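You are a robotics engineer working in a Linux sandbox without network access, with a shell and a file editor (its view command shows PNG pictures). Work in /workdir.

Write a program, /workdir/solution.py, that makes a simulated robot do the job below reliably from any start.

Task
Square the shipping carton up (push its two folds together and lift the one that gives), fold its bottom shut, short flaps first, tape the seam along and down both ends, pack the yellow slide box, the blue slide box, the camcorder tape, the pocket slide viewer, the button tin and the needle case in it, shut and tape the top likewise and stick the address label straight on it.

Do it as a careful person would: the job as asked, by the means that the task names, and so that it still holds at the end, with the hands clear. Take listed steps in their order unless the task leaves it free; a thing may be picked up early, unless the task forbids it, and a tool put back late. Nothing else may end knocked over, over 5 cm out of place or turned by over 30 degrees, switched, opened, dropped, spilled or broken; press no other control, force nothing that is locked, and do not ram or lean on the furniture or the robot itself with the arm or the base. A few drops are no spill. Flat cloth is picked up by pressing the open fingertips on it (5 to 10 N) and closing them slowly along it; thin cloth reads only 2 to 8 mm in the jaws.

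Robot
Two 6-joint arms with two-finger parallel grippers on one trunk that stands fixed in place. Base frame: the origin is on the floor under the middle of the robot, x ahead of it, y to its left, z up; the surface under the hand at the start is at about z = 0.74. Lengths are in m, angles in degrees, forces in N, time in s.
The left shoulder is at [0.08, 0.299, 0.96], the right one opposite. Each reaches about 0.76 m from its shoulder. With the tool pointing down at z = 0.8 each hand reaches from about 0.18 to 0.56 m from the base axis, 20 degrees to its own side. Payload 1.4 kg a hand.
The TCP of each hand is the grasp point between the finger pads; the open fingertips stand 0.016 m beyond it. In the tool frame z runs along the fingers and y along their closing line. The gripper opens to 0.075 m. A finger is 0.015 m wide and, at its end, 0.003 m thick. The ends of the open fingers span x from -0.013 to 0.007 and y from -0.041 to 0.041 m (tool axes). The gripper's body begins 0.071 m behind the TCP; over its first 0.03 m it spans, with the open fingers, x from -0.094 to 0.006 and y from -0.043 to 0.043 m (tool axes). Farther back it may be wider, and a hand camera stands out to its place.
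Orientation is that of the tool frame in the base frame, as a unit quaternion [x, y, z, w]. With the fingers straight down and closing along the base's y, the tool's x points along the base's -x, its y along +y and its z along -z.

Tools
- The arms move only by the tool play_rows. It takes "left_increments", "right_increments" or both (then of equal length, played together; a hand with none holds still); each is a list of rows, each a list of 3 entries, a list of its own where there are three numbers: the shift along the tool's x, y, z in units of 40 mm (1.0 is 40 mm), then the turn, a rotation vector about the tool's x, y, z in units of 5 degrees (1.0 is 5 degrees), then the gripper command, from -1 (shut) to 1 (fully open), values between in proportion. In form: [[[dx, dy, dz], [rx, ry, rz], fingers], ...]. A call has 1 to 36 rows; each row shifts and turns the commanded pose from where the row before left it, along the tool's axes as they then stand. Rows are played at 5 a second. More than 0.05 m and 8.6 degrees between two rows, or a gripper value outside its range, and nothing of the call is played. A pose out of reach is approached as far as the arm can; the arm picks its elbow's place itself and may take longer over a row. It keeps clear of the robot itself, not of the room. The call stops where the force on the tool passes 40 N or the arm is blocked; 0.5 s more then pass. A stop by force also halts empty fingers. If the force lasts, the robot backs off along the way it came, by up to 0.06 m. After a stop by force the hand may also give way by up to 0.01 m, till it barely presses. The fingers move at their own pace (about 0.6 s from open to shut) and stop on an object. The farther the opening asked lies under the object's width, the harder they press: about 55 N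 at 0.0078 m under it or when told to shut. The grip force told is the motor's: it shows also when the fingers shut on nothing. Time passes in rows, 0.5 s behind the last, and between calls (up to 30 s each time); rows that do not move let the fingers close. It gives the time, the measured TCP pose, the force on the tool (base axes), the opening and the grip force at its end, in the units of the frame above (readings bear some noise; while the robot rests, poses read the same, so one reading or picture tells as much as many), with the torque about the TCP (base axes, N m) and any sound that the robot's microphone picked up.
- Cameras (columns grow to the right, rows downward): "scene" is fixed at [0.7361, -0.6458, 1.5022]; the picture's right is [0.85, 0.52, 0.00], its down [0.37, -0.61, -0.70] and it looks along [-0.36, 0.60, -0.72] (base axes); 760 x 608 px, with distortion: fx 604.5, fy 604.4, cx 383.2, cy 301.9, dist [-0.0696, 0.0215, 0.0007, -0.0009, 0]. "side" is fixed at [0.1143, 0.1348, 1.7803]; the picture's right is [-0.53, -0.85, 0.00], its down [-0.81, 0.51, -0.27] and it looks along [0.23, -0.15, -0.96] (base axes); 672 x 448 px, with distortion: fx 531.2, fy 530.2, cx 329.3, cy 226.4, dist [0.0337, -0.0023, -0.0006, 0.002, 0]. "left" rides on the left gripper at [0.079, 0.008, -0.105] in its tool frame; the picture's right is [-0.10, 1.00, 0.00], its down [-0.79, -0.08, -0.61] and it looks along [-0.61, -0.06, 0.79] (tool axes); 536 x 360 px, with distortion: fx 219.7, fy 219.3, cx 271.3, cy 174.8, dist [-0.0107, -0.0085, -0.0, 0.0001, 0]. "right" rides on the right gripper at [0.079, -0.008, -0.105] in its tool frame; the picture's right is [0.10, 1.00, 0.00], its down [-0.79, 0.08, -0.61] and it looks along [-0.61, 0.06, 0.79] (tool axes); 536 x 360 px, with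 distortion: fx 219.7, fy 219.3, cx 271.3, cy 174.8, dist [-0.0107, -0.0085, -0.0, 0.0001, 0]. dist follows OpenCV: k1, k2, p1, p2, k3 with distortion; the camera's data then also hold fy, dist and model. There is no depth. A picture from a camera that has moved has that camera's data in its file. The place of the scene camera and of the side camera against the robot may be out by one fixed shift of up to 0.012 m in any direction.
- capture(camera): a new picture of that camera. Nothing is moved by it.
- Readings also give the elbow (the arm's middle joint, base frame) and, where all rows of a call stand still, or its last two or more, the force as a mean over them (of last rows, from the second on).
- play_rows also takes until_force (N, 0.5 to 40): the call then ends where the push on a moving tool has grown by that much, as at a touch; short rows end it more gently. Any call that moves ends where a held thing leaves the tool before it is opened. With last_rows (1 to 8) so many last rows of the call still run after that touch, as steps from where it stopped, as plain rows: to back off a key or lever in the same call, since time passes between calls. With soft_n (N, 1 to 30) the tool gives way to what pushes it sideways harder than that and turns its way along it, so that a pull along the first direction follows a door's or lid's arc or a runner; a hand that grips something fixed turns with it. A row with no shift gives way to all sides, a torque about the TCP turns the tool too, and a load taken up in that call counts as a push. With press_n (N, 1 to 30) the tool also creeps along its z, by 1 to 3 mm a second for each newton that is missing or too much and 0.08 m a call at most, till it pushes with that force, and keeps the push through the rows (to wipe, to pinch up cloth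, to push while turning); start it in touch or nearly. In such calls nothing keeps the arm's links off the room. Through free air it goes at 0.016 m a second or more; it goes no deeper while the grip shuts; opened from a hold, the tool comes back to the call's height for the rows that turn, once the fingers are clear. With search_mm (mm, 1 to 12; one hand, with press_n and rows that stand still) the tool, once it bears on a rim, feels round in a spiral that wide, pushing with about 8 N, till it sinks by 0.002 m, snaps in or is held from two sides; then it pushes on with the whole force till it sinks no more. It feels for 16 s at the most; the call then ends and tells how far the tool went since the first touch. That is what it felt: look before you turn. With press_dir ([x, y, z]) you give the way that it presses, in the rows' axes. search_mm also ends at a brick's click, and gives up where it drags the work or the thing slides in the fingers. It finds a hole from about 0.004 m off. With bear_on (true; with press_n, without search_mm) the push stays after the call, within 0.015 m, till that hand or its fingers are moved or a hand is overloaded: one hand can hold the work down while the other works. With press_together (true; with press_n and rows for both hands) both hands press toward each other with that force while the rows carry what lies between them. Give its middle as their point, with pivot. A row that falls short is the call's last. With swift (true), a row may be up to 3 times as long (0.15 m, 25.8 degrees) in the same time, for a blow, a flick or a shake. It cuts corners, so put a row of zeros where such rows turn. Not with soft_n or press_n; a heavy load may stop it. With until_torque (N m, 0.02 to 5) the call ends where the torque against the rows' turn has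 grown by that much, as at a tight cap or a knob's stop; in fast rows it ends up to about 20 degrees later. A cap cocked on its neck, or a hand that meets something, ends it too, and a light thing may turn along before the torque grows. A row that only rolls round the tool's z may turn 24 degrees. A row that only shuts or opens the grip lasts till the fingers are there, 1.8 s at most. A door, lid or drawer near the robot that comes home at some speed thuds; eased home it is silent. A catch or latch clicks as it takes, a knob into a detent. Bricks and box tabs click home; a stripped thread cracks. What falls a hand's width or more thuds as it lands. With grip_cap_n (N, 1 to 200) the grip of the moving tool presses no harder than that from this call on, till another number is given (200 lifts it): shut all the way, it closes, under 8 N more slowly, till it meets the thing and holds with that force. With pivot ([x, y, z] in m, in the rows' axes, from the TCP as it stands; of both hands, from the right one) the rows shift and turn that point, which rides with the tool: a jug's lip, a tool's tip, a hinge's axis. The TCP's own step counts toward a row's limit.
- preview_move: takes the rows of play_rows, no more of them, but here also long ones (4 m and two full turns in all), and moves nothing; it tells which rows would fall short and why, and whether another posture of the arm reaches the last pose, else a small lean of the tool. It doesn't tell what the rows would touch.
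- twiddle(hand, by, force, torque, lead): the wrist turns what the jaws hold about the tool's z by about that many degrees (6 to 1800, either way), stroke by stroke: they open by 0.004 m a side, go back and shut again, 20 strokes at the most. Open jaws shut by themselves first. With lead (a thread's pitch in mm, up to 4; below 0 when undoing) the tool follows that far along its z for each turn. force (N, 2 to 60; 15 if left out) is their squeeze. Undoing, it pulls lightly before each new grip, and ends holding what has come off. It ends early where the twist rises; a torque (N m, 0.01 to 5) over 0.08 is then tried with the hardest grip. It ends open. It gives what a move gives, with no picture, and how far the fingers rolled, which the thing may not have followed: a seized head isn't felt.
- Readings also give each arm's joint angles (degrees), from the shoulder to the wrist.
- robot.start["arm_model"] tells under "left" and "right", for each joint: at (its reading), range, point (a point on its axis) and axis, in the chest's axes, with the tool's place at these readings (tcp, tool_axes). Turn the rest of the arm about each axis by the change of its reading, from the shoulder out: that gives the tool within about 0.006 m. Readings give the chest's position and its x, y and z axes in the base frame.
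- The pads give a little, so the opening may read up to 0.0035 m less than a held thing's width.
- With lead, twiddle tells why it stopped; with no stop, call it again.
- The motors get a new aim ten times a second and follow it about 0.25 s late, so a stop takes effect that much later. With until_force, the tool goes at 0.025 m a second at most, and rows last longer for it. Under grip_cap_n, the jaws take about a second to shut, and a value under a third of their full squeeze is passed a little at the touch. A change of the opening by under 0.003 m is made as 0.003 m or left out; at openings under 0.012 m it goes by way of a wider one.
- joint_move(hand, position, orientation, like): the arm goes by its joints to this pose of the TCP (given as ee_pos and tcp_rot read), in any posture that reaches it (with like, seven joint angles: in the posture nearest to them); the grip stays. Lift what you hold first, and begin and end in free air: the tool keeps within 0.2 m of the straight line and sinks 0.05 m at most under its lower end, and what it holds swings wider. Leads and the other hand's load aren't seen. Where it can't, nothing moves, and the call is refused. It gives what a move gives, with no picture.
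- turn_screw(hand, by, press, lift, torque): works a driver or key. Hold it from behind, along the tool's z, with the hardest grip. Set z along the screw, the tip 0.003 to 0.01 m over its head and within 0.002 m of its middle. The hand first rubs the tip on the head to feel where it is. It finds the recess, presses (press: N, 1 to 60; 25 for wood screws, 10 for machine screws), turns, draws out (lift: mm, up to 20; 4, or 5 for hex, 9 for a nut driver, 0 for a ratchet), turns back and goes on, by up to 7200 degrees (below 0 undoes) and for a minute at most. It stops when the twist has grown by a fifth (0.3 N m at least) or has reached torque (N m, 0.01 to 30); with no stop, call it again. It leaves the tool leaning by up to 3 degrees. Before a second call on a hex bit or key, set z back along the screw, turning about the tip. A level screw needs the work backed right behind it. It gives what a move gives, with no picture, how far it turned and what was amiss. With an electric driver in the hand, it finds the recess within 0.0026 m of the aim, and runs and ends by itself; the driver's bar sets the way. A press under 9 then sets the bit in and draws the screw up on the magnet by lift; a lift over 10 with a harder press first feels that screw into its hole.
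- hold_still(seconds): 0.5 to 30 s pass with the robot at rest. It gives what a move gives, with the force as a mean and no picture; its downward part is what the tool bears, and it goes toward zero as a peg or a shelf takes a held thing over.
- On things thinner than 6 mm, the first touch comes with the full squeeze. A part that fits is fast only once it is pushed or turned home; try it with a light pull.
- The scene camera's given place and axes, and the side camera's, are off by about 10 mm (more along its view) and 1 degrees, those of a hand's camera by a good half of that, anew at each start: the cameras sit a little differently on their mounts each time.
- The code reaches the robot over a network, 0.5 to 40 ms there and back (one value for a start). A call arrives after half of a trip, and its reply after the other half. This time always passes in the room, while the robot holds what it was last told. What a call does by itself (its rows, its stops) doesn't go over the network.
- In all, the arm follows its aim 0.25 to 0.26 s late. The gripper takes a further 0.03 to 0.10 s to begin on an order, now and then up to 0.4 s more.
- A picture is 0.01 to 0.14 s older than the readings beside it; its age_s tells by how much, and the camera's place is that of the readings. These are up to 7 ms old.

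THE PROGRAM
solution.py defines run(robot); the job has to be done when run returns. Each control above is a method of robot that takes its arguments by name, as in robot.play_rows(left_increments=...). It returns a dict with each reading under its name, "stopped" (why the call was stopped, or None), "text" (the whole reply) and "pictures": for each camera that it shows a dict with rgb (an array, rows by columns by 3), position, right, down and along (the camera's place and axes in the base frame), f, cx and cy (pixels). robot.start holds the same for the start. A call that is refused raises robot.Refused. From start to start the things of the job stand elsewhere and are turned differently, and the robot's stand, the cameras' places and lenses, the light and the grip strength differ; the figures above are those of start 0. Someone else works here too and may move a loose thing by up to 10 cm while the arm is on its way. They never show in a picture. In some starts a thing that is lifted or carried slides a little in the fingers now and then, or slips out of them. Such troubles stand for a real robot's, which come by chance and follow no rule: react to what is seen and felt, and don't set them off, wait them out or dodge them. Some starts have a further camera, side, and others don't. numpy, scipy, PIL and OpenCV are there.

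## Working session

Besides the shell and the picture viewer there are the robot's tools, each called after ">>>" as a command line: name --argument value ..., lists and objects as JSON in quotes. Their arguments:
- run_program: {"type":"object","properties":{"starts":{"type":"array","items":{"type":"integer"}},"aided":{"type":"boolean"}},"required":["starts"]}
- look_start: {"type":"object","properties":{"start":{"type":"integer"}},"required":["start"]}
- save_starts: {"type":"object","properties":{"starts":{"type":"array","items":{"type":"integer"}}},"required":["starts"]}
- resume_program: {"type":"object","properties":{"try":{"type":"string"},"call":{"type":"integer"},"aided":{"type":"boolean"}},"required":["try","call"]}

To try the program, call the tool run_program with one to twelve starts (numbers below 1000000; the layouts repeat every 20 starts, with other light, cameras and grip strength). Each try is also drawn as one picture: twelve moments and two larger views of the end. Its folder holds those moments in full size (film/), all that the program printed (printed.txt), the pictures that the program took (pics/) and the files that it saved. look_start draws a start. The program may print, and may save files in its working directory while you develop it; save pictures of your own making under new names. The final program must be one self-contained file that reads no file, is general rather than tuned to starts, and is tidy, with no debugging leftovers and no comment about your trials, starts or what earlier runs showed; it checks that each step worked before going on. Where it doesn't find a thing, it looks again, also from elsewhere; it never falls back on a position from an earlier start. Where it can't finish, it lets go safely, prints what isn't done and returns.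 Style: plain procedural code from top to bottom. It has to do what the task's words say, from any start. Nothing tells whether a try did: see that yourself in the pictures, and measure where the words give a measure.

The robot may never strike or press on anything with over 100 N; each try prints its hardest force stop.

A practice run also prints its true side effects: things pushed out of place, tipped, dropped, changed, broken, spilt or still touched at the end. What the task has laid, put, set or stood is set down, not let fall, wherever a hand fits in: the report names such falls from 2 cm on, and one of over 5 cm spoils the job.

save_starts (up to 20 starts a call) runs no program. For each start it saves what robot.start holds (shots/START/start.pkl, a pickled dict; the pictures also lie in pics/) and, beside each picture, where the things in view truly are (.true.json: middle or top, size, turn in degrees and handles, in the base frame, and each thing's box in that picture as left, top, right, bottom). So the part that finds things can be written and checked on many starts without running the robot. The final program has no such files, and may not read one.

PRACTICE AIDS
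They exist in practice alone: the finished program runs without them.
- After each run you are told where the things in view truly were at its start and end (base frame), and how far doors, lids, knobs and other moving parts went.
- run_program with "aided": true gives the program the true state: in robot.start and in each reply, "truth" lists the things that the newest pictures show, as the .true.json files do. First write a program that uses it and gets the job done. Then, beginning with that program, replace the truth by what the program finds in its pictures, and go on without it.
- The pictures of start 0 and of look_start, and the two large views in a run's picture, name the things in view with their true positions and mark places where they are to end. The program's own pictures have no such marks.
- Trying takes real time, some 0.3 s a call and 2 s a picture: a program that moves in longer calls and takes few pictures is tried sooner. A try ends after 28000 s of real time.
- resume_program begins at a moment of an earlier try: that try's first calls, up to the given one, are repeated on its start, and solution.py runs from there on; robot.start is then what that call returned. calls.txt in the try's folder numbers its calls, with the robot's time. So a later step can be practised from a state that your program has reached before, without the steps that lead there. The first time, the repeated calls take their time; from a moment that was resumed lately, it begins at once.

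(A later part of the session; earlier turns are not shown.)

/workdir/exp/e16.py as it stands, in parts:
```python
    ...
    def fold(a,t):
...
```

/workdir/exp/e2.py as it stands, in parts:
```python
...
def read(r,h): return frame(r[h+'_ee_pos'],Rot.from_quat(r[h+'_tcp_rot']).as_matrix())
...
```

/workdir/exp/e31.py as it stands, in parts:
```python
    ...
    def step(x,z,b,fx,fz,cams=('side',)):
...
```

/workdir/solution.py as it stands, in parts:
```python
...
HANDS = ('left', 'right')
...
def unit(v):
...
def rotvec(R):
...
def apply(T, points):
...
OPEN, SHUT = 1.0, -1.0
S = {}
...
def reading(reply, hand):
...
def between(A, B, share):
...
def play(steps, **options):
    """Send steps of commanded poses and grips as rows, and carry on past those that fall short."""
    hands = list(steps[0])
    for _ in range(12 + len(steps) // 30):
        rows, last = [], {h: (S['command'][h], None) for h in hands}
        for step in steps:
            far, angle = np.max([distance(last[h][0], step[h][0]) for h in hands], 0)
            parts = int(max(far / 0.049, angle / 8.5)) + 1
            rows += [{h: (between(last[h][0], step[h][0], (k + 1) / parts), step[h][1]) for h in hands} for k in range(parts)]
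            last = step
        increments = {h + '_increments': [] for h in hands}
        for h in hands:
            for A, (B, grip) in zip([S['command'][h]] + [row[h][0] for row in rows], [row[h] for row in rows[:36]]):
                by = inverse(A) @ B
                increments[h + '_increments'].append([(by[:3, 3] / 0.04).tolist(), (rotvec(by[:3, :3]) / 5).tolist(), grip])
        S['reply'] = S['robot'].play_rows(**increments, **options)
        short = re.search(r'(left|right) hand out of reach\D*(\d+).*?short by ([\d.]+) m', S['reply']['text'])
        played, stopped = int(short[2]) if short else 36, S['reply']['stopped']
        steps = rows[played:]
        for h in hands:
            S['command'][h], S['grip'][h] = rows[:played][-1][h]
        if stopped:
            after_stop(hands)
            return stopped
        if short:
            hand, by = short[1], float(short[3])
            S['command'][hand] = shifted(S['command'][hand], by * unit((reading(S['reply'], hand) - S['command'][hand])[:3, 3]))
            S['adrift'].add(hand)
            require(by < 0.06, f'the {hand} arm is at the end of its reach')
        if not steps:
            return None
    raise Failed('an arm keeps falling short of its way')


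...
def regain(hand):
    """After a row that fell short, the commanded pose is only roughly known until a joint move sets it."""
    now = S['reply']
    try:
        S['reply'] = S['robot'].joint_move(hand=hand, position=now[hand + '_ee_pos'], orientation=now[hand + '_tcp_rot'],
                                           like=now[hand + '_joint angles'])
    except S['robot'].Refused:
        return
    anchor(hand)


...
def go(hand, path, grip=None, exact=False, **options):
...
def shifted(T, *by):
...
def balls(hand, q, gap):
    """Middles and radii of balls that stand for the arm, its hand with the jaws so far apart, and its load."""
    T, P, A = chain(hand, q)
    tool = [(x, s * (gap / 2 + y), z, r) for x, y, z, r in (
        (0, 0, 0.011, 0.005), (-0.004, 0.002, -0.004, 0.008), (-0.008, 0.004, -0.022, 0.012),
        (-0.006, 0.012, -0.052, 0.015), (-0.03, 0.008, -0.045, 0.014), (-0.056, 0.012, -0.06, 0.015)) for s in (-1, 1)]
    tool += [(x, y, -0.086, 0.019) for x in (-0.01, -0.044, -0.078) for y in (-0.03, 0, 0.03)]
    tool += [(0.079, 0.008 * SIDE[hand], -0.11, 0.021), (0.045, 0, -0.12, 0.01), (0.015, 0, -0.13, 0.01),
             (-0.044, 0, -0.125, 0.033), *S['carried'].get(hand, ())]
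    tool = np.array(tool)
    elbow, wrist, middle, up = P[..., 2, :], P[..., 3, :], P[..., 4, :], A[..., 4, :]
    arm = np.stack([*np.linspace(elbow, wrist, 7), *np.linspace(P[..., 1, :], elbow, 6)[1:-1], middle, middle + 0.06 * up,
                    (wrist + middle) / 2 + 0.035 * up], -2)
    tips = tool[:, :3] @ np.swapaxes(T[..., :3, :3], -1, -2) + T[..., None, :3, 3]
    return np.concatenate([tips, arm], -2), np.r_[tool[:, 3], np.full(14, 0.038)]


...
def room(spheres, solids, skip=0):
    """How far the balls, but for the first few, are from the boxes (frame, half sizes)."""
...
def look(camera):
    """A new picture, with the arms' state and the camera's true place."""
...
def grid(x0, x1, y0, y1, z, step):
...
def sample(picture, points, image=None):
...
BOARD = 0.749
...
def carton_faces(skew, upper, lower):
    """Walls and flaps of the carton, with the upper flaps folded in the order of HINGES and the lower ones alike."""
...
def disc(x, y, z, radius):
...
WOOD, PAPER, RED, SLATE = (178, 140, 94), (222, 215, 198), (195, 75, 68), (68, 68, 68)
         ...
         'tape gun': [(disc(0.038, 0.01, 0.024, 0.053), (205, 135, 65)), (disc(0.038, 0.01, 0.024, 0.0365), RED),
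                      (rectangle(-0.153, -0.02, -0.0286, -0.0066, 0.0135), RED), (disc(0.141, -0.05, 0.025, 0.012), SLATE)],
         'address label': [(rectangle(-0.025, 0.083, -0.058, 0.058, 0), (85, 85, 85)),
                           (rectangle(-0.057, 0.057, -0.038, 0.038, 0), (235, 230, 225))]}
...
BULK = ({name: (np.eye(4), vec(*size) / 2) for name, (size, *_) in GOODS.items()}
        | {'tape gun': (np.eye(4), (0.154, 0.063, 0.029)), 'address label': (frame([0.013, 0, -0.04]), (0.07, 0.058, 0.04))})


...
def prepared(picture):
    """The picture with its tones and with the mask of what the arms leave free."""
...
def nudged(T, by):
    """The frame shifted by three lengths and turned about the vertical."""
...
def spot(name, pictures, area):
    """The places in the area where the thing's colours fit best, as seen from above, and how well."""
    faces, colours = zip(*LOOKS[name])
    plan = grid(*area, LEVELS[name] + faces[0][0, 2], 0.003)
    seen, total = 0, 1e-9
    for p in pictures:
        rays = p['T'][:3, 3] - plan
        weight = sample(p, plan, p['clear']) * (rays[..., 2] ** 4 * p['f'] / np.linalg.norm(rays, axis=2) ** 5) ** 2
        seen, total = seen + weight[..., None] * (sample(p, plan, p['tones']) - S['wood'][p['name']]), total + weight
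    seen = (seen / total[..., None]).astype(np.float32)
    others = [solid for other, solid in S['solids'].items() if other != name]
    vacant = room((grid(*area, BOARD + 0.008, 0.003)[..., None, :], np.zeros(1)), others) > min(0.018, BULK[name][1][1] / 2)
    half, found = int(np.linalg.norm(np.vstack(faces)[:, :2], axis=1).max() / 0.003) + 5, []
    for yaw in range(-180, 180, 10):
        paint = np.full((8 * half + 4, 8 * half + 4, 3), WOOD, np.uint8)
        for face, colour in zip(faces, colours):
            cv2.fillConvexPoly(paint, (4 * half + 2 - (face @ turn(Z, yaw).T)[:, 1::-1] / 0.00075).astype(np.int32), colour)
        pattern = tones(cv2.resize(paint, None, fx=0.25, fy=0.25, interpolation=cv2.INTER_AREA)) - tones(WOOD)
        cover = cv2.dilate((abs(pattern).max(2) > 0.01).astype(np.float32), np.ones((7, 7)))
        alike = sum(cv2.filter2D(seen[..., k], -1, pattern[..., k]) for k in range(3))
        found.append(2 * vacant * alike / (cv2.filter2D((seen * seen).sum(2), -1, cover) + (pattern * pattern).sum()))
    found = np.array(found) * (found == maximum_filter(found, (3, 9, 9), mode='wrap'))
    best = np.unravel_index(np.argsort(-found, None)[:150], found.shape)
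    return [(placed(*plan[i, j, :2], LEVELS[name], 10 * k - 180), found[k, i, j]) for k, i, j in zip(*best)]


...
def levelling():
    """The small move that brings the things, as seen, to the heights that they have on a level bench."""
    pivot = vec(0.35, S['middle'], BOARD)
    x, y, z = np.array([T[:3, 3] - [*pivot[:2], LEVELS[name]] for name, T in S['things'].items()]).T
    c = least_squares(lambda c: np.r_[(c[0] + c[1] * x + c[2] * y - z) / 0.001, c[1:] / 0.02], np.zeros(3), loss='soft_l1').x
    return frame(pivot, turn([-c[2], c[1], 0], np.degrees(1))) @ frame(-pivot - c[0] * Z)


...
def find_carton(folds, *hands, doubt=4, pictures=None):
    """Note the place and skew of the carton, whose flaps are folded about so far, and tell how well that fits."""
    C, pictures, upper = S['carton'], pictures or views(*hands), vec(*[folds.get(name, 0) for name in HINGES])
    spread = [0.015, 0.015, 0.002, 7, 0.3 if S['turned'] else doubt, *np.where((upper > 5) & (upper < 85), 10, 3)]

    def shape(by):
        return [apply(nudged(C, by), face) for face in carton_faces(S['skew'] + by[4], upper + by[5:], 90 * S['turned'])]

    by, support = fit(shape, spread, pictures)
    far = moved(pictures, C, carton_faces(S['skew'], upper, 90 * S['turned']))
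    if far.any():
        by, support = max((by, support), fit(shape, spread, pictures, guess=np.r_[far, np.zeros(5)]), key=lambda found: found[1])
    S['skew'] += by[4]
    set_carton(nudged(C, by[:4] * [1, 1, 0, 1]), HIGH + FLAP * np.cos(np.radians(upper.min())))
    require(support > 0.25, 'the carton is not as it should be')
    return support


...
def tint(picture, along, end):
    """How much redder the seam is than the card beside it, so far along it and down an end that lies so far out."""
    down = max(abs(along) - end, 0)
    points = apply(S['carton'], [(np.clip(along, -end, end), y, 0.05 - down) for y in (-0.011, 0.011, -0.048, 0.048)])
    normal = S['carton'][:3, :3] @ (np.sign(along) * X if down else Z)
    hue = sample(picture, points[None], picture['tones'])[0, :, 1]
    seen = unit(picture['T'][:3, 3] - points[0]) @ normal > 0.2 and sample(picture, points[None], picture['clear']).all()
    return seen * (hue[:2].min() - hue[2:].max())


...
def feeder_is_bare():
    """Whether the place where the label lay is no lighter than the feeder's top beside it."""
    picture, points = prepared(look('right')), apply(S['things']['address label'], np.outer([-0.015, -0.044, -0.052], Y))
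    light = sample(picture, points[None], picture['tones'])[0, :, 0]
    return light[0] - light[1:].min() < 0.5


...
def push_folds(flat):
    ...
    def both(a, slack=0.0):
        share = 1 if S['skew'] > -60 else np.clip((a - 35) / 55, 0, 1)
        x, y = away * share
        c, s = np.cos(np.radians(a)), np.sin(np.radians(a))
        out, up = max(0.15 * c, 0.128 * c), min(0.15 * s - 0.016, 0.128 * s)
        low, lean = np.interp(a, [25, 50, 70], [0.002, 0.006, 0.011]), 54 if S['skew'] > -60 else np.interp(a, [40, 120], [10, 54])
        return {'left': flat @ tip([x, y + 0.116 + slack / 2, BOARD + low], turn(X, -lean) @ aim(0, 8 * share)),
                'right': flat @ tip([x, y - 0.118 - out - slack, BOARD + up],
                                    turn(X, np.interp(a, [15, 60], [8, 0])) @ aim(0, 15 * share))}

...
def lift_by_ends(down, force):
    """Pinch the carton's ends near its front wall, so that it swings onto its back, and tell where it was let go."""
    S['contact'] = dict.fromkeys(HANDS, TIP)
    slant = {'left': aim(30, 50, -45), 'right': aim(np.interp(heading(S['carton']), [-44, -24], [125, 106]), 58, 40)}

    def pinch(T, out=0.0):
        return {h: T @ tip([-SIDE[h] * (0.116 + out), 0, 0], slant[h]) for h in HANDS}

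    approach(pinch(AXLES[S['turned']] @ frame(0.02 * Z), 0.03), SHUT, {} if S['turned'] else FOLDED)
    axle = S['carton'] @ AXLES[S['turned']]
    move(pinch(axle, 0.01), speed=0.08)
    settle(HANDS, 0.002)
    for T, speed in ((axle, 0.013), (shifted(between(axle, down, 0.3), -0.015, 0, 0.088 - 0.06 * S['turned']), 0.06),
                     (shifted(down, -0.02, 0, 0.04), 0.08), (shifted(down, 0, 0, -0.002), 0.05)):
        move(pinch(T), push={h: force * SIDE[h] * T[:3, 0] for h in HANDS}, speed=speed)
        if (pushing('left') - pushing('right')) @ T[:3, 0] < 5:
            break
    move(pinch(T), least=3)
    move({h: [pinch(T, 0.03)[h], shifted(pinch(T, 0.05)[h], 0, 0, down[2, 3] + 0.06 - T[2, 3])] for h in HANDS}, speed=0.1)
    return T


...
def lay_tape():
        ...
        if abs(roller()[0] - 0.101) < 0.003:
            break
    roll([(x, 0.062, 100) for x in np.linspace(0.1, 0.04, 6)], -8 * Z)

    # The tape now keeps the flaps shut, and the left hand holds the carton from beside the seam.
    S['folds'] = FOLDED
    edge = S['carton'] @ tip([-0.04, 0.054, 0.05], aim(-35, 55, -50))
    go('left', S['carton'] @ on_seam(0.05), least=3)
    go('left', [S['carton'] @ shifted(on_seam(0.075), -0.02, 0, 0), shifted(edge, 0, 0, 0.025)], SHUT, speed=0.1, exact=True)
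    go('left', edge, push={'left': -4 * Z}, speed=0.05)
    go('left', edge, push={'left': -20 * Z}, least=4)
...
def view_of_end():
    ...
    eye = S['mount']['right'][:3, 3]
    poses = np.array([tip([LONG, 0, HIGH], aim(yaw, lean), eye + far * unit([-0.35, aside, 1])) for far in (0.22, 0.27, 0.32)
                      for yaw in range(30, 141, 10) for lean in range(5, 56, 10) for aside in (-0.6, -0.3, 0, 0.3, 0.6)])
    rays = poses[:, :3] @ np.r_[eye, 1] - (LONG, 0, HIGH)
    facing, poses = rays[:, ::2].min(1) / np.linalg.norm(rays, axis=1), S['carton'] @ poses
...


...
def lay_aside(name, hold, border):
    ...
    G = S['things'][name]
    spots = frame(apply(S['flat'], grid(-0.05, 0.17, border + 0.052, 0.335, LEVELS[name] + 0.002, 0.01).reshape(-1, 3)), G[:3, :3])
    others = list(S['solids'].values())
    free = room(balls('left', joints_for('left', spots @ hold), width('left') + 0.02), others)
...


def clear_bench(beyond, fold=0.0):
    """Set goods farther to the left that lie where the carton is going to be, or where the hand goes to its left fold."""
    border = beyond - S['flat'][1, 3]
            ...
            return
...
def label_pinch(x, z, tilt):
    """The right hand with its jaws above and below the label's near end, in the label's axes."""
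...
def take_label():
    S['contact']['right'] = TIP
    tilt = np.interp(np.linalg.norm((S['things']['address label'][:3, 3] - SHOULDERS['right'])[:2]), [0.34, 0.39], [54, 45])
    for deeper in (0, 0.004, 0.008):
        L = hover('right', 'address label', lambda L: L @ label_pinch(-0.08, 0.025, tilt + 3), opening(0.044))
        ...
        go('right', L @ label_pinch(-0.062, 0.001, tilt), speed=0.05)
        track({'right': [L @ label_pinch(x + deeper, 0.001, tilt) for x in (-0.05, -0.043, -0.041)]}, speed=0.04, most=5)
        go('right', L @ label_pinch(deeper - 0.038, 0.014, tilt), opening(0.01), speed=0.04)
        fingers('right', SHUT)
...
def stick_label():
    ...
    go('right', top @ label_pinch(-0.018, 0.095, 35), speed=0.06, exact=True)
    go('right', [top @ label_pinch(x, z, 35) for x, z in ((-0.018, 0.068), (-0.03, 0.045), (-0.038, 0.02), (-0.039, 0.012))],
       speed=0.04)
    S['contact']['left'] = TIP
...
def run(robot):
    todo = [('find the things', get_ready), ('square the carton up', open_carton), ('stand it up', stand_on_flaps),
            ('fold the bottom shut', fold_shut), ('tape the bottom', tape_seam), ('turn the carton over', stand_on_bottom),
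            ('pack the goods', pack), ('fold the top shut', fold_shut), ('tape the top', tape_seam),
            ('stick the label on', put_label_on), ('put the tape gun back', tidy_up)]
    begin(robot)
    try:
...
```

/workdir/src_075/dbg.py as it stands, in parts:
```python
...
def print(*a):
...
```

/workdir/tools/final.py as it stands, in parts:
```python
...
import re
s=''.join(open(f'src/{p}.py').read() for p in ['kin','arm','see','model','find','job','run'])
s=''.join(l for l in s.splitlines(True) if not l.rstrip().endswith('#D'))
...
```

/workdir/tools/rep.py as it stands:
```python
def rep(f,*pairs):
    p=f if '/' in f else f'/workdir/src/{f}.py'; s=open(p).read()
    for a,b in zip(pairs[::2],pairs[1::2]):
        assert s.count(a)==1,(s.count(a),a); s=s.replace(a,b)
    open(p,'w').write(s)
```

```bash
cd /workdir && cp solution.py /tmp/before.py && cat > /tmp/wrap.py <<'EOF'
import glob
R=[
("            rows += [{h: (between(last[h][0], step[h][0], (k + 1) / parts), step[h][1]) for h in hands} for k in range(parts)]",
 "            rows += [{h: (between(last[h][0], step[h][0], (k + 1) / parts), step[h][1]) for h in hands}\n                     for k in range(parts)]"),
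("                increments[h + '_increments'].append([(by[:3, 3] / 0.04).tolist(), (rotvec(by[:3, :3]) / 5).tolist(), grip])",
 "                increments[h + '_increments'].append([(by[:3, 3] / 0.04).tolist(),\n                                                      (rotvec(by[:3, :3]) / 5).tolist(), grip])"),
("            S['command'][hand] = shifted(S['command'][hand], by * unit((reading(S['reply'], hand) - S['command'][hand])[:3, 3]))",
 "            S['command'][hand] = shifted(S['command'][hand],\n                                         by * unit((reading(S['reply'], hand) - S['command'][hand])[:3, 3]))"),
("position=now[hand + '_ee_pos'], orientation=now[hand + '_tcp_rot'],\n                                           like=now[hand + '_joint angles'])",
 "position=now[hand + '_ee_pos'],\n                                           orientation=now[hand + '_tcp_rot'], like=now[hand + '_joint angles'])"),
("elbow, 6)[1:-1], middle, middle + 0.06 * up,\n                    (wrist + middle)",
 "elbow, 6)[1:-1],\n                    middle, middle + 0.06 * up, (wrist + middle)"),
("0.0135), RED), (disc(0.141, -0.05, 0.025, 0.012), SLATE)],",
 "0.0135), RED),\n                      (disc(0.141, -0.05, 0.025, 0.012), SLATE)],"),
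("(0.154, 0.063, 0.029)), 'address label'", "(0.154, 0.063, 0.029)),\n           'address label'"),
("    vacant = room((grid(*area, BOARD + 0.008, 0.003)[..., None, :], np.zeros(1)), others) > min(0.018, BULK[name][1][1] / 2)",
 "    vacant = (room((grid(*area, BOARD + 0.008, 0.003)[..., None, :], np.zeros(1)), others)\n              > min(0.018, BULK[name][1][1] / 2))"),
("/ 0.00075).astype(np.int32), colour)", "/ 0.00075).astype(np.int32),\n                               colour)"),
("c[1:] / 0.02], np.zeros(3), loss='soft_l1').x", "c[1:] / 0.02], np.zeros(3),\n                      loss='soft_l1').x"),
("        return [apply(nudged(C, by), face) for face in carton_faces(", "        return [apply(nudged(C, by), face)\n                for face in carton_faces("),
("guess=np.r_[far, np.zeros(5)]), key=lambda found: found[1])", "guess=np.r_[far, np.zeros(5)]),\n                          key=lambda found: found[1])"),
("    seen = unit(picture['T'][:3, 3] - points[0]) @ normal > 0.2 and sample(picture, points[None], picture['clear']).all()",
 "    seen = (unit(picture['T'][:3, 3] - points[0]) @ normal > 0.2\n            and sample(picture, points[None], picture['clear']).all())"),
("    picture, points = prepared(look('right')), apply(S['things']['address label'], np.outer([-0.015, -0.044, -0.052], Y))",
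 "    picture = prepared(look('right'))\n    points = apply(S['things']['address label'], np.outer([-0.015, -0.044, -0.052], Y))"),
("        low, lean = np.interp(a, [25, 50, 70], [0.002, 0.006, 0.011]), 54 if S['skew'] > -60 else np.interp(a, [40, 120], [10, 54])",
 "        low = np.interp(a, [25, 50, 70], [0.002, 0.006, 0.011])\n        lean = 54 if S['skew'] > -60 else np.interp(a, [40, 120], [10, 54])"),
("down[2, 3] + 0.06 - T[2, 3])] for h in HANDS}, speed=0.1)", "down[2, 3] + 0.06 - T[2, 3])] for h in HANDS},\n         speed=0.1)"),
("shifted(edge, 0, 0, 0.025)], SHUT, speed=0.1, exact=True)", "shifted(edge, 0, 0, 0.025)], SHUT,\n       speed=0.1, exact=True)"),
("eye + far * unit([-0.35, aside, 1])) for far in (0.22, 0.27, 0.32)\n                      for yaw in range(30, 141, 10) for lean in range(5, 56, 10) for aside in (-0.6, -0.3, 0, 0.3, 0.6)])",
 "eye + far * unit([-0.35, aside, 1]))\n                      for far in (0.22, 0.27, 0.32) for yaw in range(30, 141, 10) for lean in range(5, 56, 10)\n                      for aside in (-0.6, -0.3, 0, 0.3, 0.6)])"),
("0.01).reshape(-1, 3)), G[:3, :3])", "0.01).reshape(-1, 3)),\n                  G[:3, :3])"),
('"""Set goods farther to the left that lie where the carton is going to be, or where the hand goes to its left fold."""',
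 '"""Set goods farther to the left that lie where the carton will be, or where the hand goes to its left fold."""'),
("SHOULDERS['right'])[:2]), [0.34, 0.39], [54, 45])", "SHOULDERS['right'])[:2]),\n                     [0.34, 0.39], [54, 45])"),
("for x in (-0.05, -0.043, -0.041)]}, speed=0.04, most=5)", "for x in (-0.05, -0.043, -0.041)]},\n              speed=0.04, most=5)"),
("    go('right', [top @ label_pinch(x, z, 35) for x, z in ((-0.018, 0.068), (-0.03, 0.045), (-0.038, 0.02), (-0.039, 0.012))],\n       speed=0.04)",
 "    go('right', [top @ label_pinch(x, z, 35)\n                 for x, z in ((-0.018, 0.068), (-0.03, 0.045), (-0.038, 0.02), (-0.039, 0.012))], speed=0.04)"),
("""    todo = [('find the things', get_ready), ('square the carton up', open_carton), ('stand it up', stand_on_flaps),
            ('fold the bottom shut', fold_shut), ('tape the bottom', tape_seam), ('turn the carton over', stand_on_bottom),
            ('pack the goods', pack), ('fold the top shut', fold_shut), ('tape the top', tape_seam),
            ('stick the label on', put_label_on), ('put the tape gun back', tidy_up)]""",
"""    todo = [('find the things', get_ready), ('square the carton up', open_carton), ('stand it up', stand_on_flaps),
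            ('fold the bottom shut', fold_shut), ('tape the bottom', tape_seam),
            ('turn the carton over', stand_on_bottom), ('pack the goods', pack),
            ('fold the top shut', fold_shut), ('tape the top', tape_seam),
            ('stick the label on', put_label_on), ('put the tape gun back', tidy_up)]"""),
]
files={p:open(f'src/{p}.py').read() for p in ['kin','arm','see','model','find','job','run']}
for a,b in R:
    hit=[p for p,s in files.items() if a in s]
    if len(hit)!=1 or files[hit[0]].count(a)!=1: print('MISS',hit,a[:80]); continue
    files[hit[0]]=files[hit[0]].replace(a,b)
for p,s in files.items(): open(f'src/{p}.py','w').write(s)
EOF
python3 /tmp/wrap.py && python3 tools/final.py && awk 'length>120 {print FNR": "$0}' solution.py; python3 - <<'EOF'
import ast,difflib
a=ast.unparse(ast.parse(open('/tmp/before.py').read())).splitlines(); b=ast.unparse(ast.parse(open('/workdir/solution.py').read())).splitlines()
print('\n'.join(l for l in difflib.unified_diff(a,b,n=0,lineterm='')))
EOF
```

```text
undefined set() unused set() 1921 lines, longest 122
948:         by, support = fit(rigid([face for face, _ in LOOKS[name]], T), (0.004, 0.004, 0.002, 6), pictures, (0.012, 0.006))
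--- 
+++ 
@@ -890 +890,2 @@
-    picture, points = (prepared(look('right')), apply(S['things']['address label'], np.outer([-0.015, -0.044, -0.052], Y)))
+    picture = prepared(look('right'))
+    points = apply(S['things']['address label'], np.outer([-0.015, -0.044, -0.052], Y))
@@ -1026 +1027,2 @@
-        low, lean = (np.interp(a, [25, 50, 70], [0.002, 0.006, 0.011]), 54 if S['skew'] > -60 else np.interp(a, [40, 120], [10, 54]))
+        low = np.interp(a, [25, 50, 70], [0.002, 0.006, 0.011])
+        lean = 54 if S['skew'] > -60 else np.interp(a, [40, 120], [10, 54])
@@ -1422 +1424 @@
-    """Set goods farther to the left that lie where the carton is going to be, or where the hand goes to its left fold."""
+    """Set goods farther to the left that lie where the carton will be, or where the hand goes to its left fold."""
```

```bash
cd /workdir && python3 - <<'EOF'
exec(open('tools/rep.py').read())
rep('find',"(0.004, 0.004, 0.002, 6), pictures, (0.012, 0.006))","(0.004, 0.004, 0.002, 6), pictures,\n                          (0.012, 0.006))")
EOF
python3 tools/final.py && rm -rf src_076 && cp -r src src_076 && cp solution.py src_076/solution.py && md5sum solution.py
```

```text
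undefined set() unused set() 1922 lines, longest 120
22f6e77d78a565c508095b479559603d  solution.py
```

>>> run_program --starts '[4008,4105,4211,4313,4415,4519,4601,4710,4814,4900,5012,5107]'

```text
start 4008: the program ran to its end; ended at 398 s after 307 calls; force stops 0; side effects: none; picture: runs/076_start4008/film.png
truly, at the start (base frame, m): shipping carton middle [0.314, -0.102, 0.751], turned -91.0 degrees; yellow slide box middle [0.517, 0.117, 0.764], turned -166.0 degrees; shipping carton inside top [0.272, -0.101, 0.827], turned -91.0 degrees; blue slide box middle [0.434, 0.268, 0.761], turned -17.0 degrees; camcorder tape middle [0.327, 0.241, 0.758], turned 96.0 degrees; pocket slide viewer middle [0.238, 0.084, 0.766], turned -91.0 degrees; button tin middle [0.254, 0.169, 0.762], turned 1.0 degrees; needle case middle [0.334, 0.078, 0.759], turned 13.0 degrees; address label middle [0.409, -0.604, 0.824], turned -91.0 degrees; shipping carton back wall middle [0.311, -0.252, 0.76], turned to 178.0 degrees (shut 90.0, open 0.0); shipping carton back bottom flap middle [0.225, -0.25, 0.76], turned to 0.0 degrees (shut 90.0, open 0.0); packing board middle [0.342, -0.208, 0.744], turned -91.0 degrees; shipping carton front bottom flap middle [0.228, -0.101, 0.751], turned to 0.0 degrees (shut 90.0, open 0.0); shipping carton left wall middle [0.315, -0.067, 0.757], turned to 2.0 degrees (shut 90.0, open 0.0); shipping carton left bottom flap middle [0.232, -0.065, 0.757], turned to 0.0 degrees (shut 90.0, open 0.0); shipping carton right wall middle [0.311, -0.287, 0.753], turned to 2.0 degrees (shut 90.0, open 0.0)
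truly, at the end (base frame, m): shipping carton middle [0.279, -0.113, 0.873], turned -63.0 degrees; yellow slide box middle [0.517, 0.117, 0.764], turned -166.0 degrees; shipping carton inside top [0.348, -0.078, 0.915], turned -63.0 degrees; blue slide box middle [0.434, 0.269, 0.761], turned -16.0 degrees; camcorder tape middle [0.327, 0.241, 0.758], turned 96.0 degrees; pocket slide viewer middle [0.408, 0.151, 0.766], turned -91.0 degrees; button tin middle [0.254, 0.169, 0.762], turned 1.0 degrees; needle case middle [0.32, 0.111, 0.759], turned 12.0 degrees; address label middle [0.409, -0.604, 0.824], turned -91.0 degrees; shipping carton front bottom flap middle [0.279, -0.113, 0.959], turned to -1.2 degrees (shut 90.0, open 0.0); shipping carton right bottom flap middle [0.385, -0.149, 0.934], turned to 63.2 degrees (shut 90.0, open 0.0); shipping carton right wall middle [0.4, -0.18, 0.873], turned to 88.0 degrees (shut 90.0, open 0.0); red tape gun middle [0.266, -0.39, 0.778], turned 61.0 degrees; shipping carton back bottom flap middle [0.419, -0.047, 0.959], turned to -1.4 degrees (shut 90.0, open 0.0); shipping carton left bottom flap middle [0.313, -0.012, 0.934], turned to 64.0 degrees (shut 90.0, open 0.0); shipping carton right top flap middle [0.399, -0.179, 0.791], turned to 1.1 degrees (shut 90.0, open 0.0)
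truly, parts that move: shipping carton back wall turns from 90 (shut) to 0 (open) degrees: 178 at the start, 45 to 178 on the way, 92 at the end; shipping carton back bottom flap turns from 90 (shut) to 0 (open) degrees: 0 at the start, -3.8 to 0 on the way, -1.4 at the end; shipping carton front bottom flap turns from 90 (shut) to 0 (open) degrees: 0 at the start, -5 to 0.3 on the way, -1.2 at the end; shipping carton left wall turns from 90 (shut) to 0 (open) degrees: 2 at the start, 2 to 135 on the way, 88 at the end; shipping carton left bottom flap turns from 90 (shut) to 0 (open) degrees: 0 at the start, 0 to 108.7 on the way, 64 at the end; shipping carton right wall turns from 90 (shut) to 0 (open) degrees: 2 at the start, 2 to 135 on the way, 88 at the end; shipping carton right bottom flap turns from 90 (shut) to 0 (open) degrees: -0 at the start, -0 to 107.5 on the way, 63.2 at the end; shipping carton back top flap turns from 90 (shut) to 0 (open) degrees: 0 at the start, -0.9 to 0.5 on the way, -0.9 at the end
Stopped: something is in the way of the left arm. Not done: fold the bottom shut, tape the bottom, turn the carton over, pack the goods, fold the top shut, tape the top, stick the label on, put the tape gun back.

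start 4105: the program ran to its end; ended at 1124 s after 871 calls; force stops 0; side effects: none; picture: runs/076_start4105/film.png
truly, at the start (base frame, m): shipping carton middle [0.319, 0.183, 0.751], turned -91.0 degrees; yellow slide box middle [0.465, 0.392, 0.764], turned 36.0 degrees; shipping carton inside top [0.276, 0.183, 0.827], turned -91.0 degrees; blue slide box middle [0.486, 0.513, 0.764], turned 94.0 degrees; camcorder tape middle [0.328, 0.343, 0.758], turned -135.0 degrees; pocket slide viewer middle [0.241, 0.368, 0.766], turned -91.0 degrees; button tin middle [0.241, 0.456, 0.762], turned -91.0 degrees; needle case middle [0.329, 0.512, 0.759], turned -12.0 degrees; address label middle [0.418, -0.319, 0.824], turned -91.0 degrees; shipping carton back bottom flap middle [0.231, 0.034, 0.76], turned to 0.0 degrees (shut 90.0, open 0.0); shipping carton back wall middle [0.317, 0.033, 0.76], turned to 178.0 degrees (shut 90.0, open 0.0); shipping carton right bottom flap middle [0.234, -0.002, 0.753], turned to -0.0 degrees (shut 90.0, open 0.0); shipping carton right wall middle [0.317, -0.003, 0.753], turned to 2.0 degrees (shut 90.0, open 0.0); shipping carton left wall middle [0.319, 0.218, 0.757], turned to 2.0 degrees (shut 90.0, open 0.0); packing board middle [0.347, 0.077, 0.744], turned -91.0 degrees; shipping carton back top flap middle [0.403, 0.032, 0.76], turned to 0.0 degrees (shut 90.0, open 0.0)
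truly, at the end (base frame, m): shipping carton middle [0.412, 0.12, 0.799], turned -62.0 degrees; yellow slide box middle [0.376, 0.102, 0.769], turned -62.0 degrees; shipping carton inside top [0.345, 0.084, 0.757], turned -62.0 degrees; blue slide box middle [0.317, 0.064, 0.771], turned -63.0 degrees; camcorder tape middle [0.364, 0.091, 0.793], turned 115.0 degrees; pocket slide viewer middle [0.414, 0.042, 0.773], turned 115.0 degrees; needle case middle [0.309, 0.066, 0.796], turned -61.0 degrees; address label middle [0.34, 0.077, 0.849], turned 29.0 degrees; shipping carton left top flap middle [0.312, 0.147, 0.843], turned to 89.8 degrees (shut 90.0, open 0.0); shipping carton left wall middle [0.293, 0.18, 0.799], turned to 87.5 degrees (shut 90.0, open 0.0); shipping carton front top flap middle [0.379, 0.102, 0.847], turned to 89.9 degrees (shut 90.0, open 0.0); shipping carton back top flap middle [0.313, 0.06, 0.847], turned to 90.1 degrees (shut 90.0, open 0.0); label feeder middle [0.445, -0.319, 0.786], turned -91.0 degrees; red tape gun middle [0.357, -0.177, 0.778], turned 4.0 degrees; shipping carton left bottom flap middle [0.312, 0.147, 0.754], turned to 89.7 degrees (shut 90.0, open 0.0); shipping carton back wall middle [0.28, 0.042, 0.799], turned to 92.5 degrees (shut 90.0, open 0.0)
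truly, parts that move: shipping carton back bottom flap turns from 90 (shut) to 0 (open) degrees: 0 at the start, -3.5 to 90.1 on the way, 90 at the end; shipping carton back wall turns from 90 (shut) to 0 (open) degrees: 178 at the start, 92.3 to 178 on the way, 92.5 at the end; shipping carton right bottom flap turns from 90 (shut) to 0 (open) degrees: -0 at the start, -0 to 96.7 on the way, 89.7 at the end; shipping carton right wall turns from 90 (shut) to 0 (open) degrees: 2 at the start, 2 to 135 on the way, 87.5 at the end; shipping carton left wall turns from 90 (shut) to 0 (open) degrees: 2 at the start, 2 to 135 on the way, 87.5 at the end; shipping carton back top flap turns from 90 (shut) to 0 (open) degrees: 0 at the start, -4.6 to 90.3 on the way, 90.1 at the end; shipping carton left bottom flap turns from 90 (shut) to 0 (open) degrees: 0 at the start, 0 to 97.3 on the way, 89.7 at the end; shipping carton front bottom flap turns from 90 (shut) to 0 (open) degrees: 0 at the start, -5 to 90.3 on the way, 90 at the end

start 4211: the program ran to its end; ended at 1171 s after 957 calls; force stops 0; side effects: none; picture: runs/076_start4211/film.png
truly, at the start (base frame, m): shipping carton middle [0.313, 0.074, 0.751], turned -90.0 degrees; yellow slide box middle [0.489, 0.414, 0.764], turned 72.0 degrees; shipping carton inside top [0.27, 0.074, 0.827], turned -90.0 degrees; blue slide box middle [0.545, 0.238, 0.761], turned 119.0 degrees; camcorder tape middle [0.347, 0.237, 0.758], turned -45.0 degrees; pocket slide viewer middle [0.233, 0.26, 0.766], turned -90.0 degrees; button tin middle [0.233, 0.348, 0.762], turned -90.0 degrees; needle case middle [0.339, 0.397, 0.759], turned -141.0 degrees; address label middle [0.416,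 -0.426, 0.824], turned -90.0 degrees; shipping carton back wall middle [0.312, -0.076, 0.76], turned to 178.0 degrees (shut 90.0, open 0.0); shipping carton back bottom flap middle [0.226, -0.075, 0.76], turned to 0.0 degrees (shut 90.0, open 0.0); packing board middle [0.342, -0.031, 0.744], turned -90.0 degrees; shipping carton front bottom flap middle [0.226, 0.075, 0.751], turned to 0.0 degrees (shut 90.0, open 0.0); shipping carton right wall middle [0.312, -0.111, 0.753], turned to 2.0 degrees (shut 90.0, open 0.0); shipping carton right bottom flap middle [0.229, -0.11, 0.753], turned to -0.0 degrees (shut 90.0, open 0.0); shipping carton left wall middle [0.313, 0.109, 0.757], turned to 2.0 degrees (shut 90.0, open 0.0)
truly, at the end (base frame, m): shipping carton middle [0.487, -0.002, 0.799], turned -54.0 degrees; yellow slide box middle [0.455, -0.027, 0.771], turned -54.0 degrees; shipping carton inside top [0.425, -0.047, 0.757], turned -54.0 degrees; blue slide box middle [0.393, -0.066, 0.77], turned 127.0 degrees; camcorder tape middle [0.445, -0.039, 0.795], turned -52.0 degrees; pocket slide viewer middle [0.504, -0.092, 0.773], turned -51.0 degrees; button tin middle [0.441, -0.13, 0.769], turned 114.0 degrees; needle case middle [0.395, -0.063, 0.795], turned 126.0 degrees; address label middle [0.427, -0.046, 0.85], turned 36.0 degrees; red tape gun middle [0.352, -0.283, 0.778], turned 4.0 degrees; shipping carton back top flap middle [0.397, -0.075, 0.847], turned to 90.2 degrees (shut 90.0, open 0.0); label feeder middle [0.442, -0.427, 0.786], turned -90.0 degrees; shipping carton back wall middle [0.367, -0.098, 0.799], turned to 92.6 degrees (shut 90.0, open 0.0); shipping carton right top flap middle [0.469, -0.11, 0.843], turned to 89.9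 degrees (shut 90.0, open 0.0); shipping carton left top flap middle [0.384, 0.01, 0.843], turned to 89.8 degrees (shut 90.0, open 0.0); shipping carton left wall middle [0.36, 0.04, 0.799], turned to 87.4 degrees (shut 90.0, open 0.0)
truly, parts that move: shipping carton back wall turns from 90 (shut) to 0 (open) degrees: 178 at the start, 46.4 to 178 on the way, 92.6 at the end; shipping carton back bottom flap turns from 90 (shut) to 0 (open) degrees: 0 at the start, -3.2 to 90.3 on the way, 90 at the end; shipping carton front bottom flap turns from 90 (shut) to 0 (open) degrees: 0 at the start, -4.7 to 90.3 on the way, 90.2 at the end; shipping carton right wall turns from 90 (shut) to 0 (open) degrees: 2 at the start, 2 to 133.6 on the way, 87.4 at the end; shipping carton right bottom flap turns from 90 (shut) to 0 (open) degrees: -0 at the start, -0 to 106.2 on the way, 89.7 at the end; shipping carton left wall turns from 90 (shut) to 0 (open) degrees: 2 at the start, 2 to 133.6 on the way, 87.4 at the end; shipping carton left bottom flap turns from 90 (shut) to 0 (open) degrees: 0 at the start, 0 to 113.6 on the way, 89.7 at the end; shipping carton left top flap turns from 90 (shut) to 0 (open) degrees: 0 at the start, 0 to 96.1 on the way, 89.8 at the end

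start 4313: the program ran to its end; ended at 639 s after 493 calls; force stops 0; side effects: none; picture: runs/076_start4313/film.png
truly, at the start (base frame, m): shipping carton middle [0.306, 0.021, 0.751], turned -89.0 degrees; yellow slide box middle [0.526, 0.175, 0.762], turned -172.0 degrees; shipping carton inside top [0.264, 0.021, 0.827], turned -89.0 degrees; blue slide box middle [0.524, 0.275, 0.762], turned -27.0 degrees; camcorder tape middle [0.263, 0.179, 0.758], turned -16.0 degrees; pocket slide viewer middle [0.246, 0.38, 0.766], turned 45.0 degrees; button tin middle [0.307, 0.279, 0.762], turned -76.0 degrees; needle case middle [0.344, 0.36, 0.759], turned 149.0 degrees; address label middle [0.416, -0.478, 0.824], turned -89.0 degrees; shipping carton front bottom flap middle [0.219, 0.02, 0.751], turned to 0.0 degrees (shut 90.0, open 0.0); shipping carton left wall middle [0.305, 0.056, 0.757], turned to 2.0 degrees (shut 90.0, open 0.0); shipping carton left bottom flap middle [0.223, 0.056, 0.757], turned to 0.0 degrees (shut 90.0, open 0.0); shipping carton back wall middle [0.307, -0.129, 0.76], turned to 178.0 degrees (shut 90.0, open 0.0); shipping carton back bottom flap middle [0.221, -0.13, 0.76], turned to 0.0 degrees (shut 90.0, open 0.0); packing board middle [0.337, -0.083, 0.744], turned -89.0 degrees; shipping carton left top flap middle [0.388, 0.057, 0.757], turned to 0.0 degrees (shut 90.0, open 0.0)
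truly, at the end (base frame, m): shipping carton middle [0.388, -0.033, 0.799], turned -59.0 degrees; yellow slide box middle [0.405, 0.228, 0.764], turned -173.0 degrees; shipping carton inside top [0.322, -0.072, 0.757], turned -59.0 degrees; blue slide box middle [0.525, 0.275, 0.762], turned -27.0 degrees; camcorder tape middle [0.432, 0.337, 0.758], turned -17.0 degrees; pocket slide viewer middle [0.246, 0.382, 0.765], turned 45.0 degrees; button tin middle [0.307, 0.279, 0.762], turned -76.0 degrees; needle case middle [0.344, 0.36, 0.759], turned 149.0 degrees; address label middle [0.416, -0.478, 0.824], turned -89.0 degrees; shipping carton right top flap middle [0.38, -0.17, 0.881], turned to 1.1 degrees (shut 90.0, open 0.0); shipping carton back top flap middle [0.26, -0.116, 0.885], turned to 0.4 degrees (shut 90.0, open 0.0); red tape gun middle [0.267, -0.384, 0.778], turned 65.0 degrees; shipping carton right wall middle [0.381, -0.171, 0.799], turned to 87.5 degrees (shut 90.0, open 0.0); shipping carton back wall middle [0.259, -0.116, 0.799], turned to 92.5 degrees (shut 90.0, open 0.0); shipping carton left top flap middle [0.267, 0.021, 0.881], turned to 1.2 degrees (shut 90.0, open 0.0); shipping carton front top flap middle [0.389, -0.032, 0.885], turned to -1.4 degrees (shut 90.0, open 0.0)
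truly, parts that move: shipping carton front bottom flap turns from 90 (shut) to 0 (open) degrees: 0 at the start, -4.6 to 90.3 on the way, 90.2 at the end; shipping carton left wall turns from 90 (shut) to 0 (open) degrees: 2 at the start, 2 to 135 on the way, 87.5 at the end; shipping carton left bottom flap turns from 90 (shut) to 0 (open) degrees: 0 at the start, 0 to 115.2 on the way, 89.9 at the end; shipping carton back wall turns from 90 (shut) to 0 (open) degrees: 178 at the start, 45 to 178 on the way, 92.5 at the end; shipping carton back bottom flap turns from 90 (shut) to 0 (open) degrees: 0 at the start, -5.1 to 90.3 on the way, 90.3 at the end; shipping carton left top flap turns from 90 (shut) to 0 (open) degrees: 0 at the start, 0 to 1.9 on the way, 1.2 at the end; shipping carton right bottom flap turns from 90 (shut) to 0 (open) degrees: -0 at the start, -0 to 106.3 on the way, 89.9 at the end; shipping carton right wall turns from 90 (shut) to 0 (open) degrees: 2 at the start, 2 to 135 on the way, 87.5 at the end
Stopped: an arm keeps falling short of its way. Not done: pack the goods, fold the top shut, tape the top, stick the label on, put the tape gun back.

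start 4415: the program ran to its end; ended at 1148 s after 914 calls; force stops 0; side effects: none; picture: runs/076_start4415/film.png
truly, at the start (base frame, m): shipping carton middle [0.31, 0.005, 0.751], turned -90.0 degrees; yellow slide box middle [0.445, 0.19, 0.764], turned 0.0 degrees; shipping carton inside top [0.268, 0.005, 0.827], turned -90.0 degrees; blue slide box middle [0.448, 0.302, 0.764], turned 134.0 degrees; camcorder tape middle [0.353, 0.155, 0.758], turned 173.0 degrees; pocket slide viewer middle [0.265, 0.176, 0.766], turned 79.0 degrees; button tin middle [0.285, 0.359, 0.762], turned -131.0 degrees; needle case middle [0.335, 0.275, 0.759], turned 0.0 degrees; address label middle [0.415, -0.495, 0.824], turned -90.0 degrees; shipping carton left wall middle [0.31, 0.04, 0.757], turned to 2.0 degrees (shut 90.0, open 0.0); shipping carton front bottom flap middle [0.224, 0.005, 0.751], turned to 0.0 degrees (shut 90.0, open 0.0); shipping carton left bottom flap middle [0.228, 0.04, 0.757], turned to 0.0 degrees (shut 90.0, open 0.0); shipping carton back wall middle [0.31, -0.145, 0.76], turned to 178.0 degrees (shut 90.0, open 0.0); shipping carton back bottom flap middle [0.224, -0.145, 0.76], turned to 0.0 degrees (shut 90.0, open 0.0); packing board middle [0.34, -0.1, 0.744], turned -90.0 degrees; shipping carton left top flap middle [0.392, 0.04, 0.757], turned to 0.0 degrees (shut 90.0, open 0.0)
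truly, at the end (base frame, m): shipping carton middle [0.507, -0.067, 0.799], turned -56.0 degrees; yellow slide box middle [0.476, -0.089, 0.771], turned -53.0 degrees; shipping carton inside top [0.443, -0.11, 0.757], turned -56.0 degrees; blue slide box middle [0.414, -0.127, 0.769], turned 123.0 degrees; camcorder tape middle [0.458, -0.092, 0.795], turned 123.0 degrees; pocket slide viewer middle [0.52, -0.143, 0.773], turned 124.0 degrees; button tin middle [0.459, -0.189, 0.769], turned -132.0 degrees; needle case middle [0.416, -0.13, 0.794], turned -55.0 degrees; address label middle [0.447, -0.111, 0.849], turned 34.0 degrees; shipping carton back top flap middle [0.414, -0.136, 0.847], turned to 90.2 degrees (shut 90.0, open 0.0); red tape gun middle [0.353, -0.353, 0.778], turned 5.0 degrees; shipping carton back wall middle [0.382, -0.157, 0.799], turned to 91.7 degrees (shut 90.0, open 0.0); shipping carton right top flap middle [0.485, -0.174, 0.843], turned to 89.9 degrees (shut 90.0, open 0.0); shipping carton left top flap middle [0.404, -0.051, 0.843], turned to 89.9 degrees (shut 90.0, open 0.0); shipping carton front top flap middle [0.475, -0.089, 0.847], turned to 89.9 degrees (shut 90.0, open 0.0); shipping carton right wall middle [0.507, -0.205, 0.799], turned to 88.3 degrees (shut 90.0, open 0.0)
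truly, parts that move: shipping carton left wall turns from 90 (shut) to 0 (open) degrees: 2 at the start, 2 to 135 on the way, 88.3 at the end; shipping carton front bottom flap turns from 90 (shut) to 0 (open) degrees: 0 at the start, -5.1 to 90.3 on the way, 90 at the end; shipping carton left bottom flap turns from 90 (shut) to 0 (open) degrees: 0 at the start, 0 to 112.5 on the way, 89.7 at the end; shipping carton back wall turns from 90 (shut) to 0 (open) degrees: 178 at the start, 45 to 178 on the way, 91.7 at the end; shipping carton back bottom flap turns from 90 (shut) to 0 (open) degrees: 0 at the start, -5.3 to 90.3 on the way, 90 at the end; shipping carton left top flap turns from 90 (shut) to 0 (open) degrees: 0 at the start, 0 to 103.2 on the way, 89.9 at the end; shipping carton right bottom flap turns from 90 (shut) to 0 (open) degrees: -0 at the start, -0 to 105.6 on the way, 89.7 at the end; shipping carton right wall turns from 90 (shut) to 0 (open) degrees: 2 at the start, 2 to 135 on the way, 88.3 at the end

start 4519: the program ran to its end; ended at 1205 s after 975 calls; force stops 0; side effects: none; picture: runs/076_start4519/film.png
truly, at the start (base frame, m): shipping carton middle [0.31, 0.005, 0.751], turned -90.0 degrees; yellow slide box middle [0.498, 0.308, 0.764], turned 119.0 degrees; shipping carton inside top [0.268, 0.005, 0.827], turned -90.0 degrees; blue slide box middle [0.541, 0.184, 0.76], turned -91.0 degrees; camcorder tape middle [0.339, 0.153, 0.758], turned -177.0 degrees; pocket slide viewer middle [0.248, 0.182, 0.766], turned -76.0 degrees; button tin middle [0.268, 0.359, 0.762], turned -117.0 degrees; needle case middle [0.352, 0.326, 0.759], turned 105.0 degrees; address label middle [0.415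, -0.495, 0.824], turned -90.0 degrees; shipping carton front bottom flap middle [0.224, 0.005, 0.751], turned to 0.0 degrees (shut 90.0, open 0.0); shipping carton left bottom flap middle [0.228, 0.04, 0.757], turned to 0.0 degrees (shut 90.0, open 0.0); shipping carton left wall middle [0.31, 0.04, 0.757], turned to 2.0 degrees (shut 90.0, open 0.0); shipping carton back wall middle [0.31, -0.145, 0.76], turned to 178.0 degrees (shut 90.0, open 0.0); shipping carton back bottom flap middle [0.224, -0.145, 0.76], turned to 0.0 degrees (shut 90.0, open 0.0); packing board middle [0.34, -0.1, 0.744], turned -90.0 degrees; shipping carton left top flap middle [0.392, 0.04, 0.757], turned to 0.0 degrees (shut 90.0, open 0.0)
truly, at the end (base frame, m): shipping carton middle [0.5, -0.076, 0.799], turned -59.0 degrees; yellow slide box middle [0.466, -0.099, 0.769], turned 123.0 degrees; shipping carton inside top [0.435, -0.116, 0.757], turned -59.0 degrees; blue slide box middle [0.405, -0.135, 0.769], turned -58.0 degrees; camcorder tape middle [0.452, -0.102, 0.793], turned 121.0 degrees; pocket slide viewer middle [0.508, -0.151, 0.773], turned -57.0 degrees; button tin middle [0.444, -0.194, 0.769], turned -123.0 degrees; needle case middle [0.407, -0.136, 0.794], turned 122.0 degrees; address label middle [0.43, -0.112, 0.849], turned 32.0 degrees; shipping carton back top flap middle [0.403, -0.139, 0.847], turned to 90.0 degrees (shut 90.0, open 0.0); red tape gun middle [0.35, -0.352, 0.778], turned 5.0 degrees; shipping carton back wall middle [0.371, -0.158, 0.799], turned to 91.3 degrees (shut 90.0, open 0.0); shipping carton right top flap middle [0.473, -0.18, 0.843], turned to 89.7 degrees (shut 90.0, open 0.0); shipping carton left top flap middle [0.398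, -0.054, 0.843], turned to 89.7 degrees (shut 90.0, open 0.0); shipping carton right wall middle [0.493, -0.213, 0.799], turned to 88.7 degrees (shut 90.0, open 0.0); shipping carton front top flap middle [0.467, -0.095, 0.847], turned to 89.9 degrees (shut 90.0, open 0.0)
truly, parts that move: shipping carton front bottom flap turns from 90 (shut) to 0 (open) degrees: 0 at the start, -4.6 to 90.3 on the way, 90 at the end; shipping carton left bottom flap turns from 90 (shut) to 0 (open) degrees: 0 at the start, 0 to 113 on the way, 89.7 at the end; shipping carton left wall turns from 90 (shut) to 0 (open) degrees: 2 at the start, 2 to 135 on the way, 88.7 at the end; shipping carton back wall turns from 90 (shut) to 0 (open) degrees: 178 at the start, 45 to 178 on the way, 91.3 at the end; shipping carton back bottom flap turns from 90 (shut) to 0 (open) degrees: 0 at the start, -2.4 to 90.3 on the way, 90 at the end; shipping carton left top flap turns from 90 (shut) to 0 (open) degrees: 0 at the start, 0 to 108.8 on the way, 89.7 at the end; shipping carton right wall turns from 90 (shut) to 0 (open) degrees: 2 at the start, 2 to 135 on the way, 88.7 at the end; shipping carton right bottom flap turns from 90 (shut) to 0 (open) degrees: -0 at the start, -0 to 106.4 on the way, 89.8 at the end

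start 4601: the program ran to its end; ended at 1129 s after 886 calls; force stops 0; side effects: none; picture: runs/076_start4601/film.png
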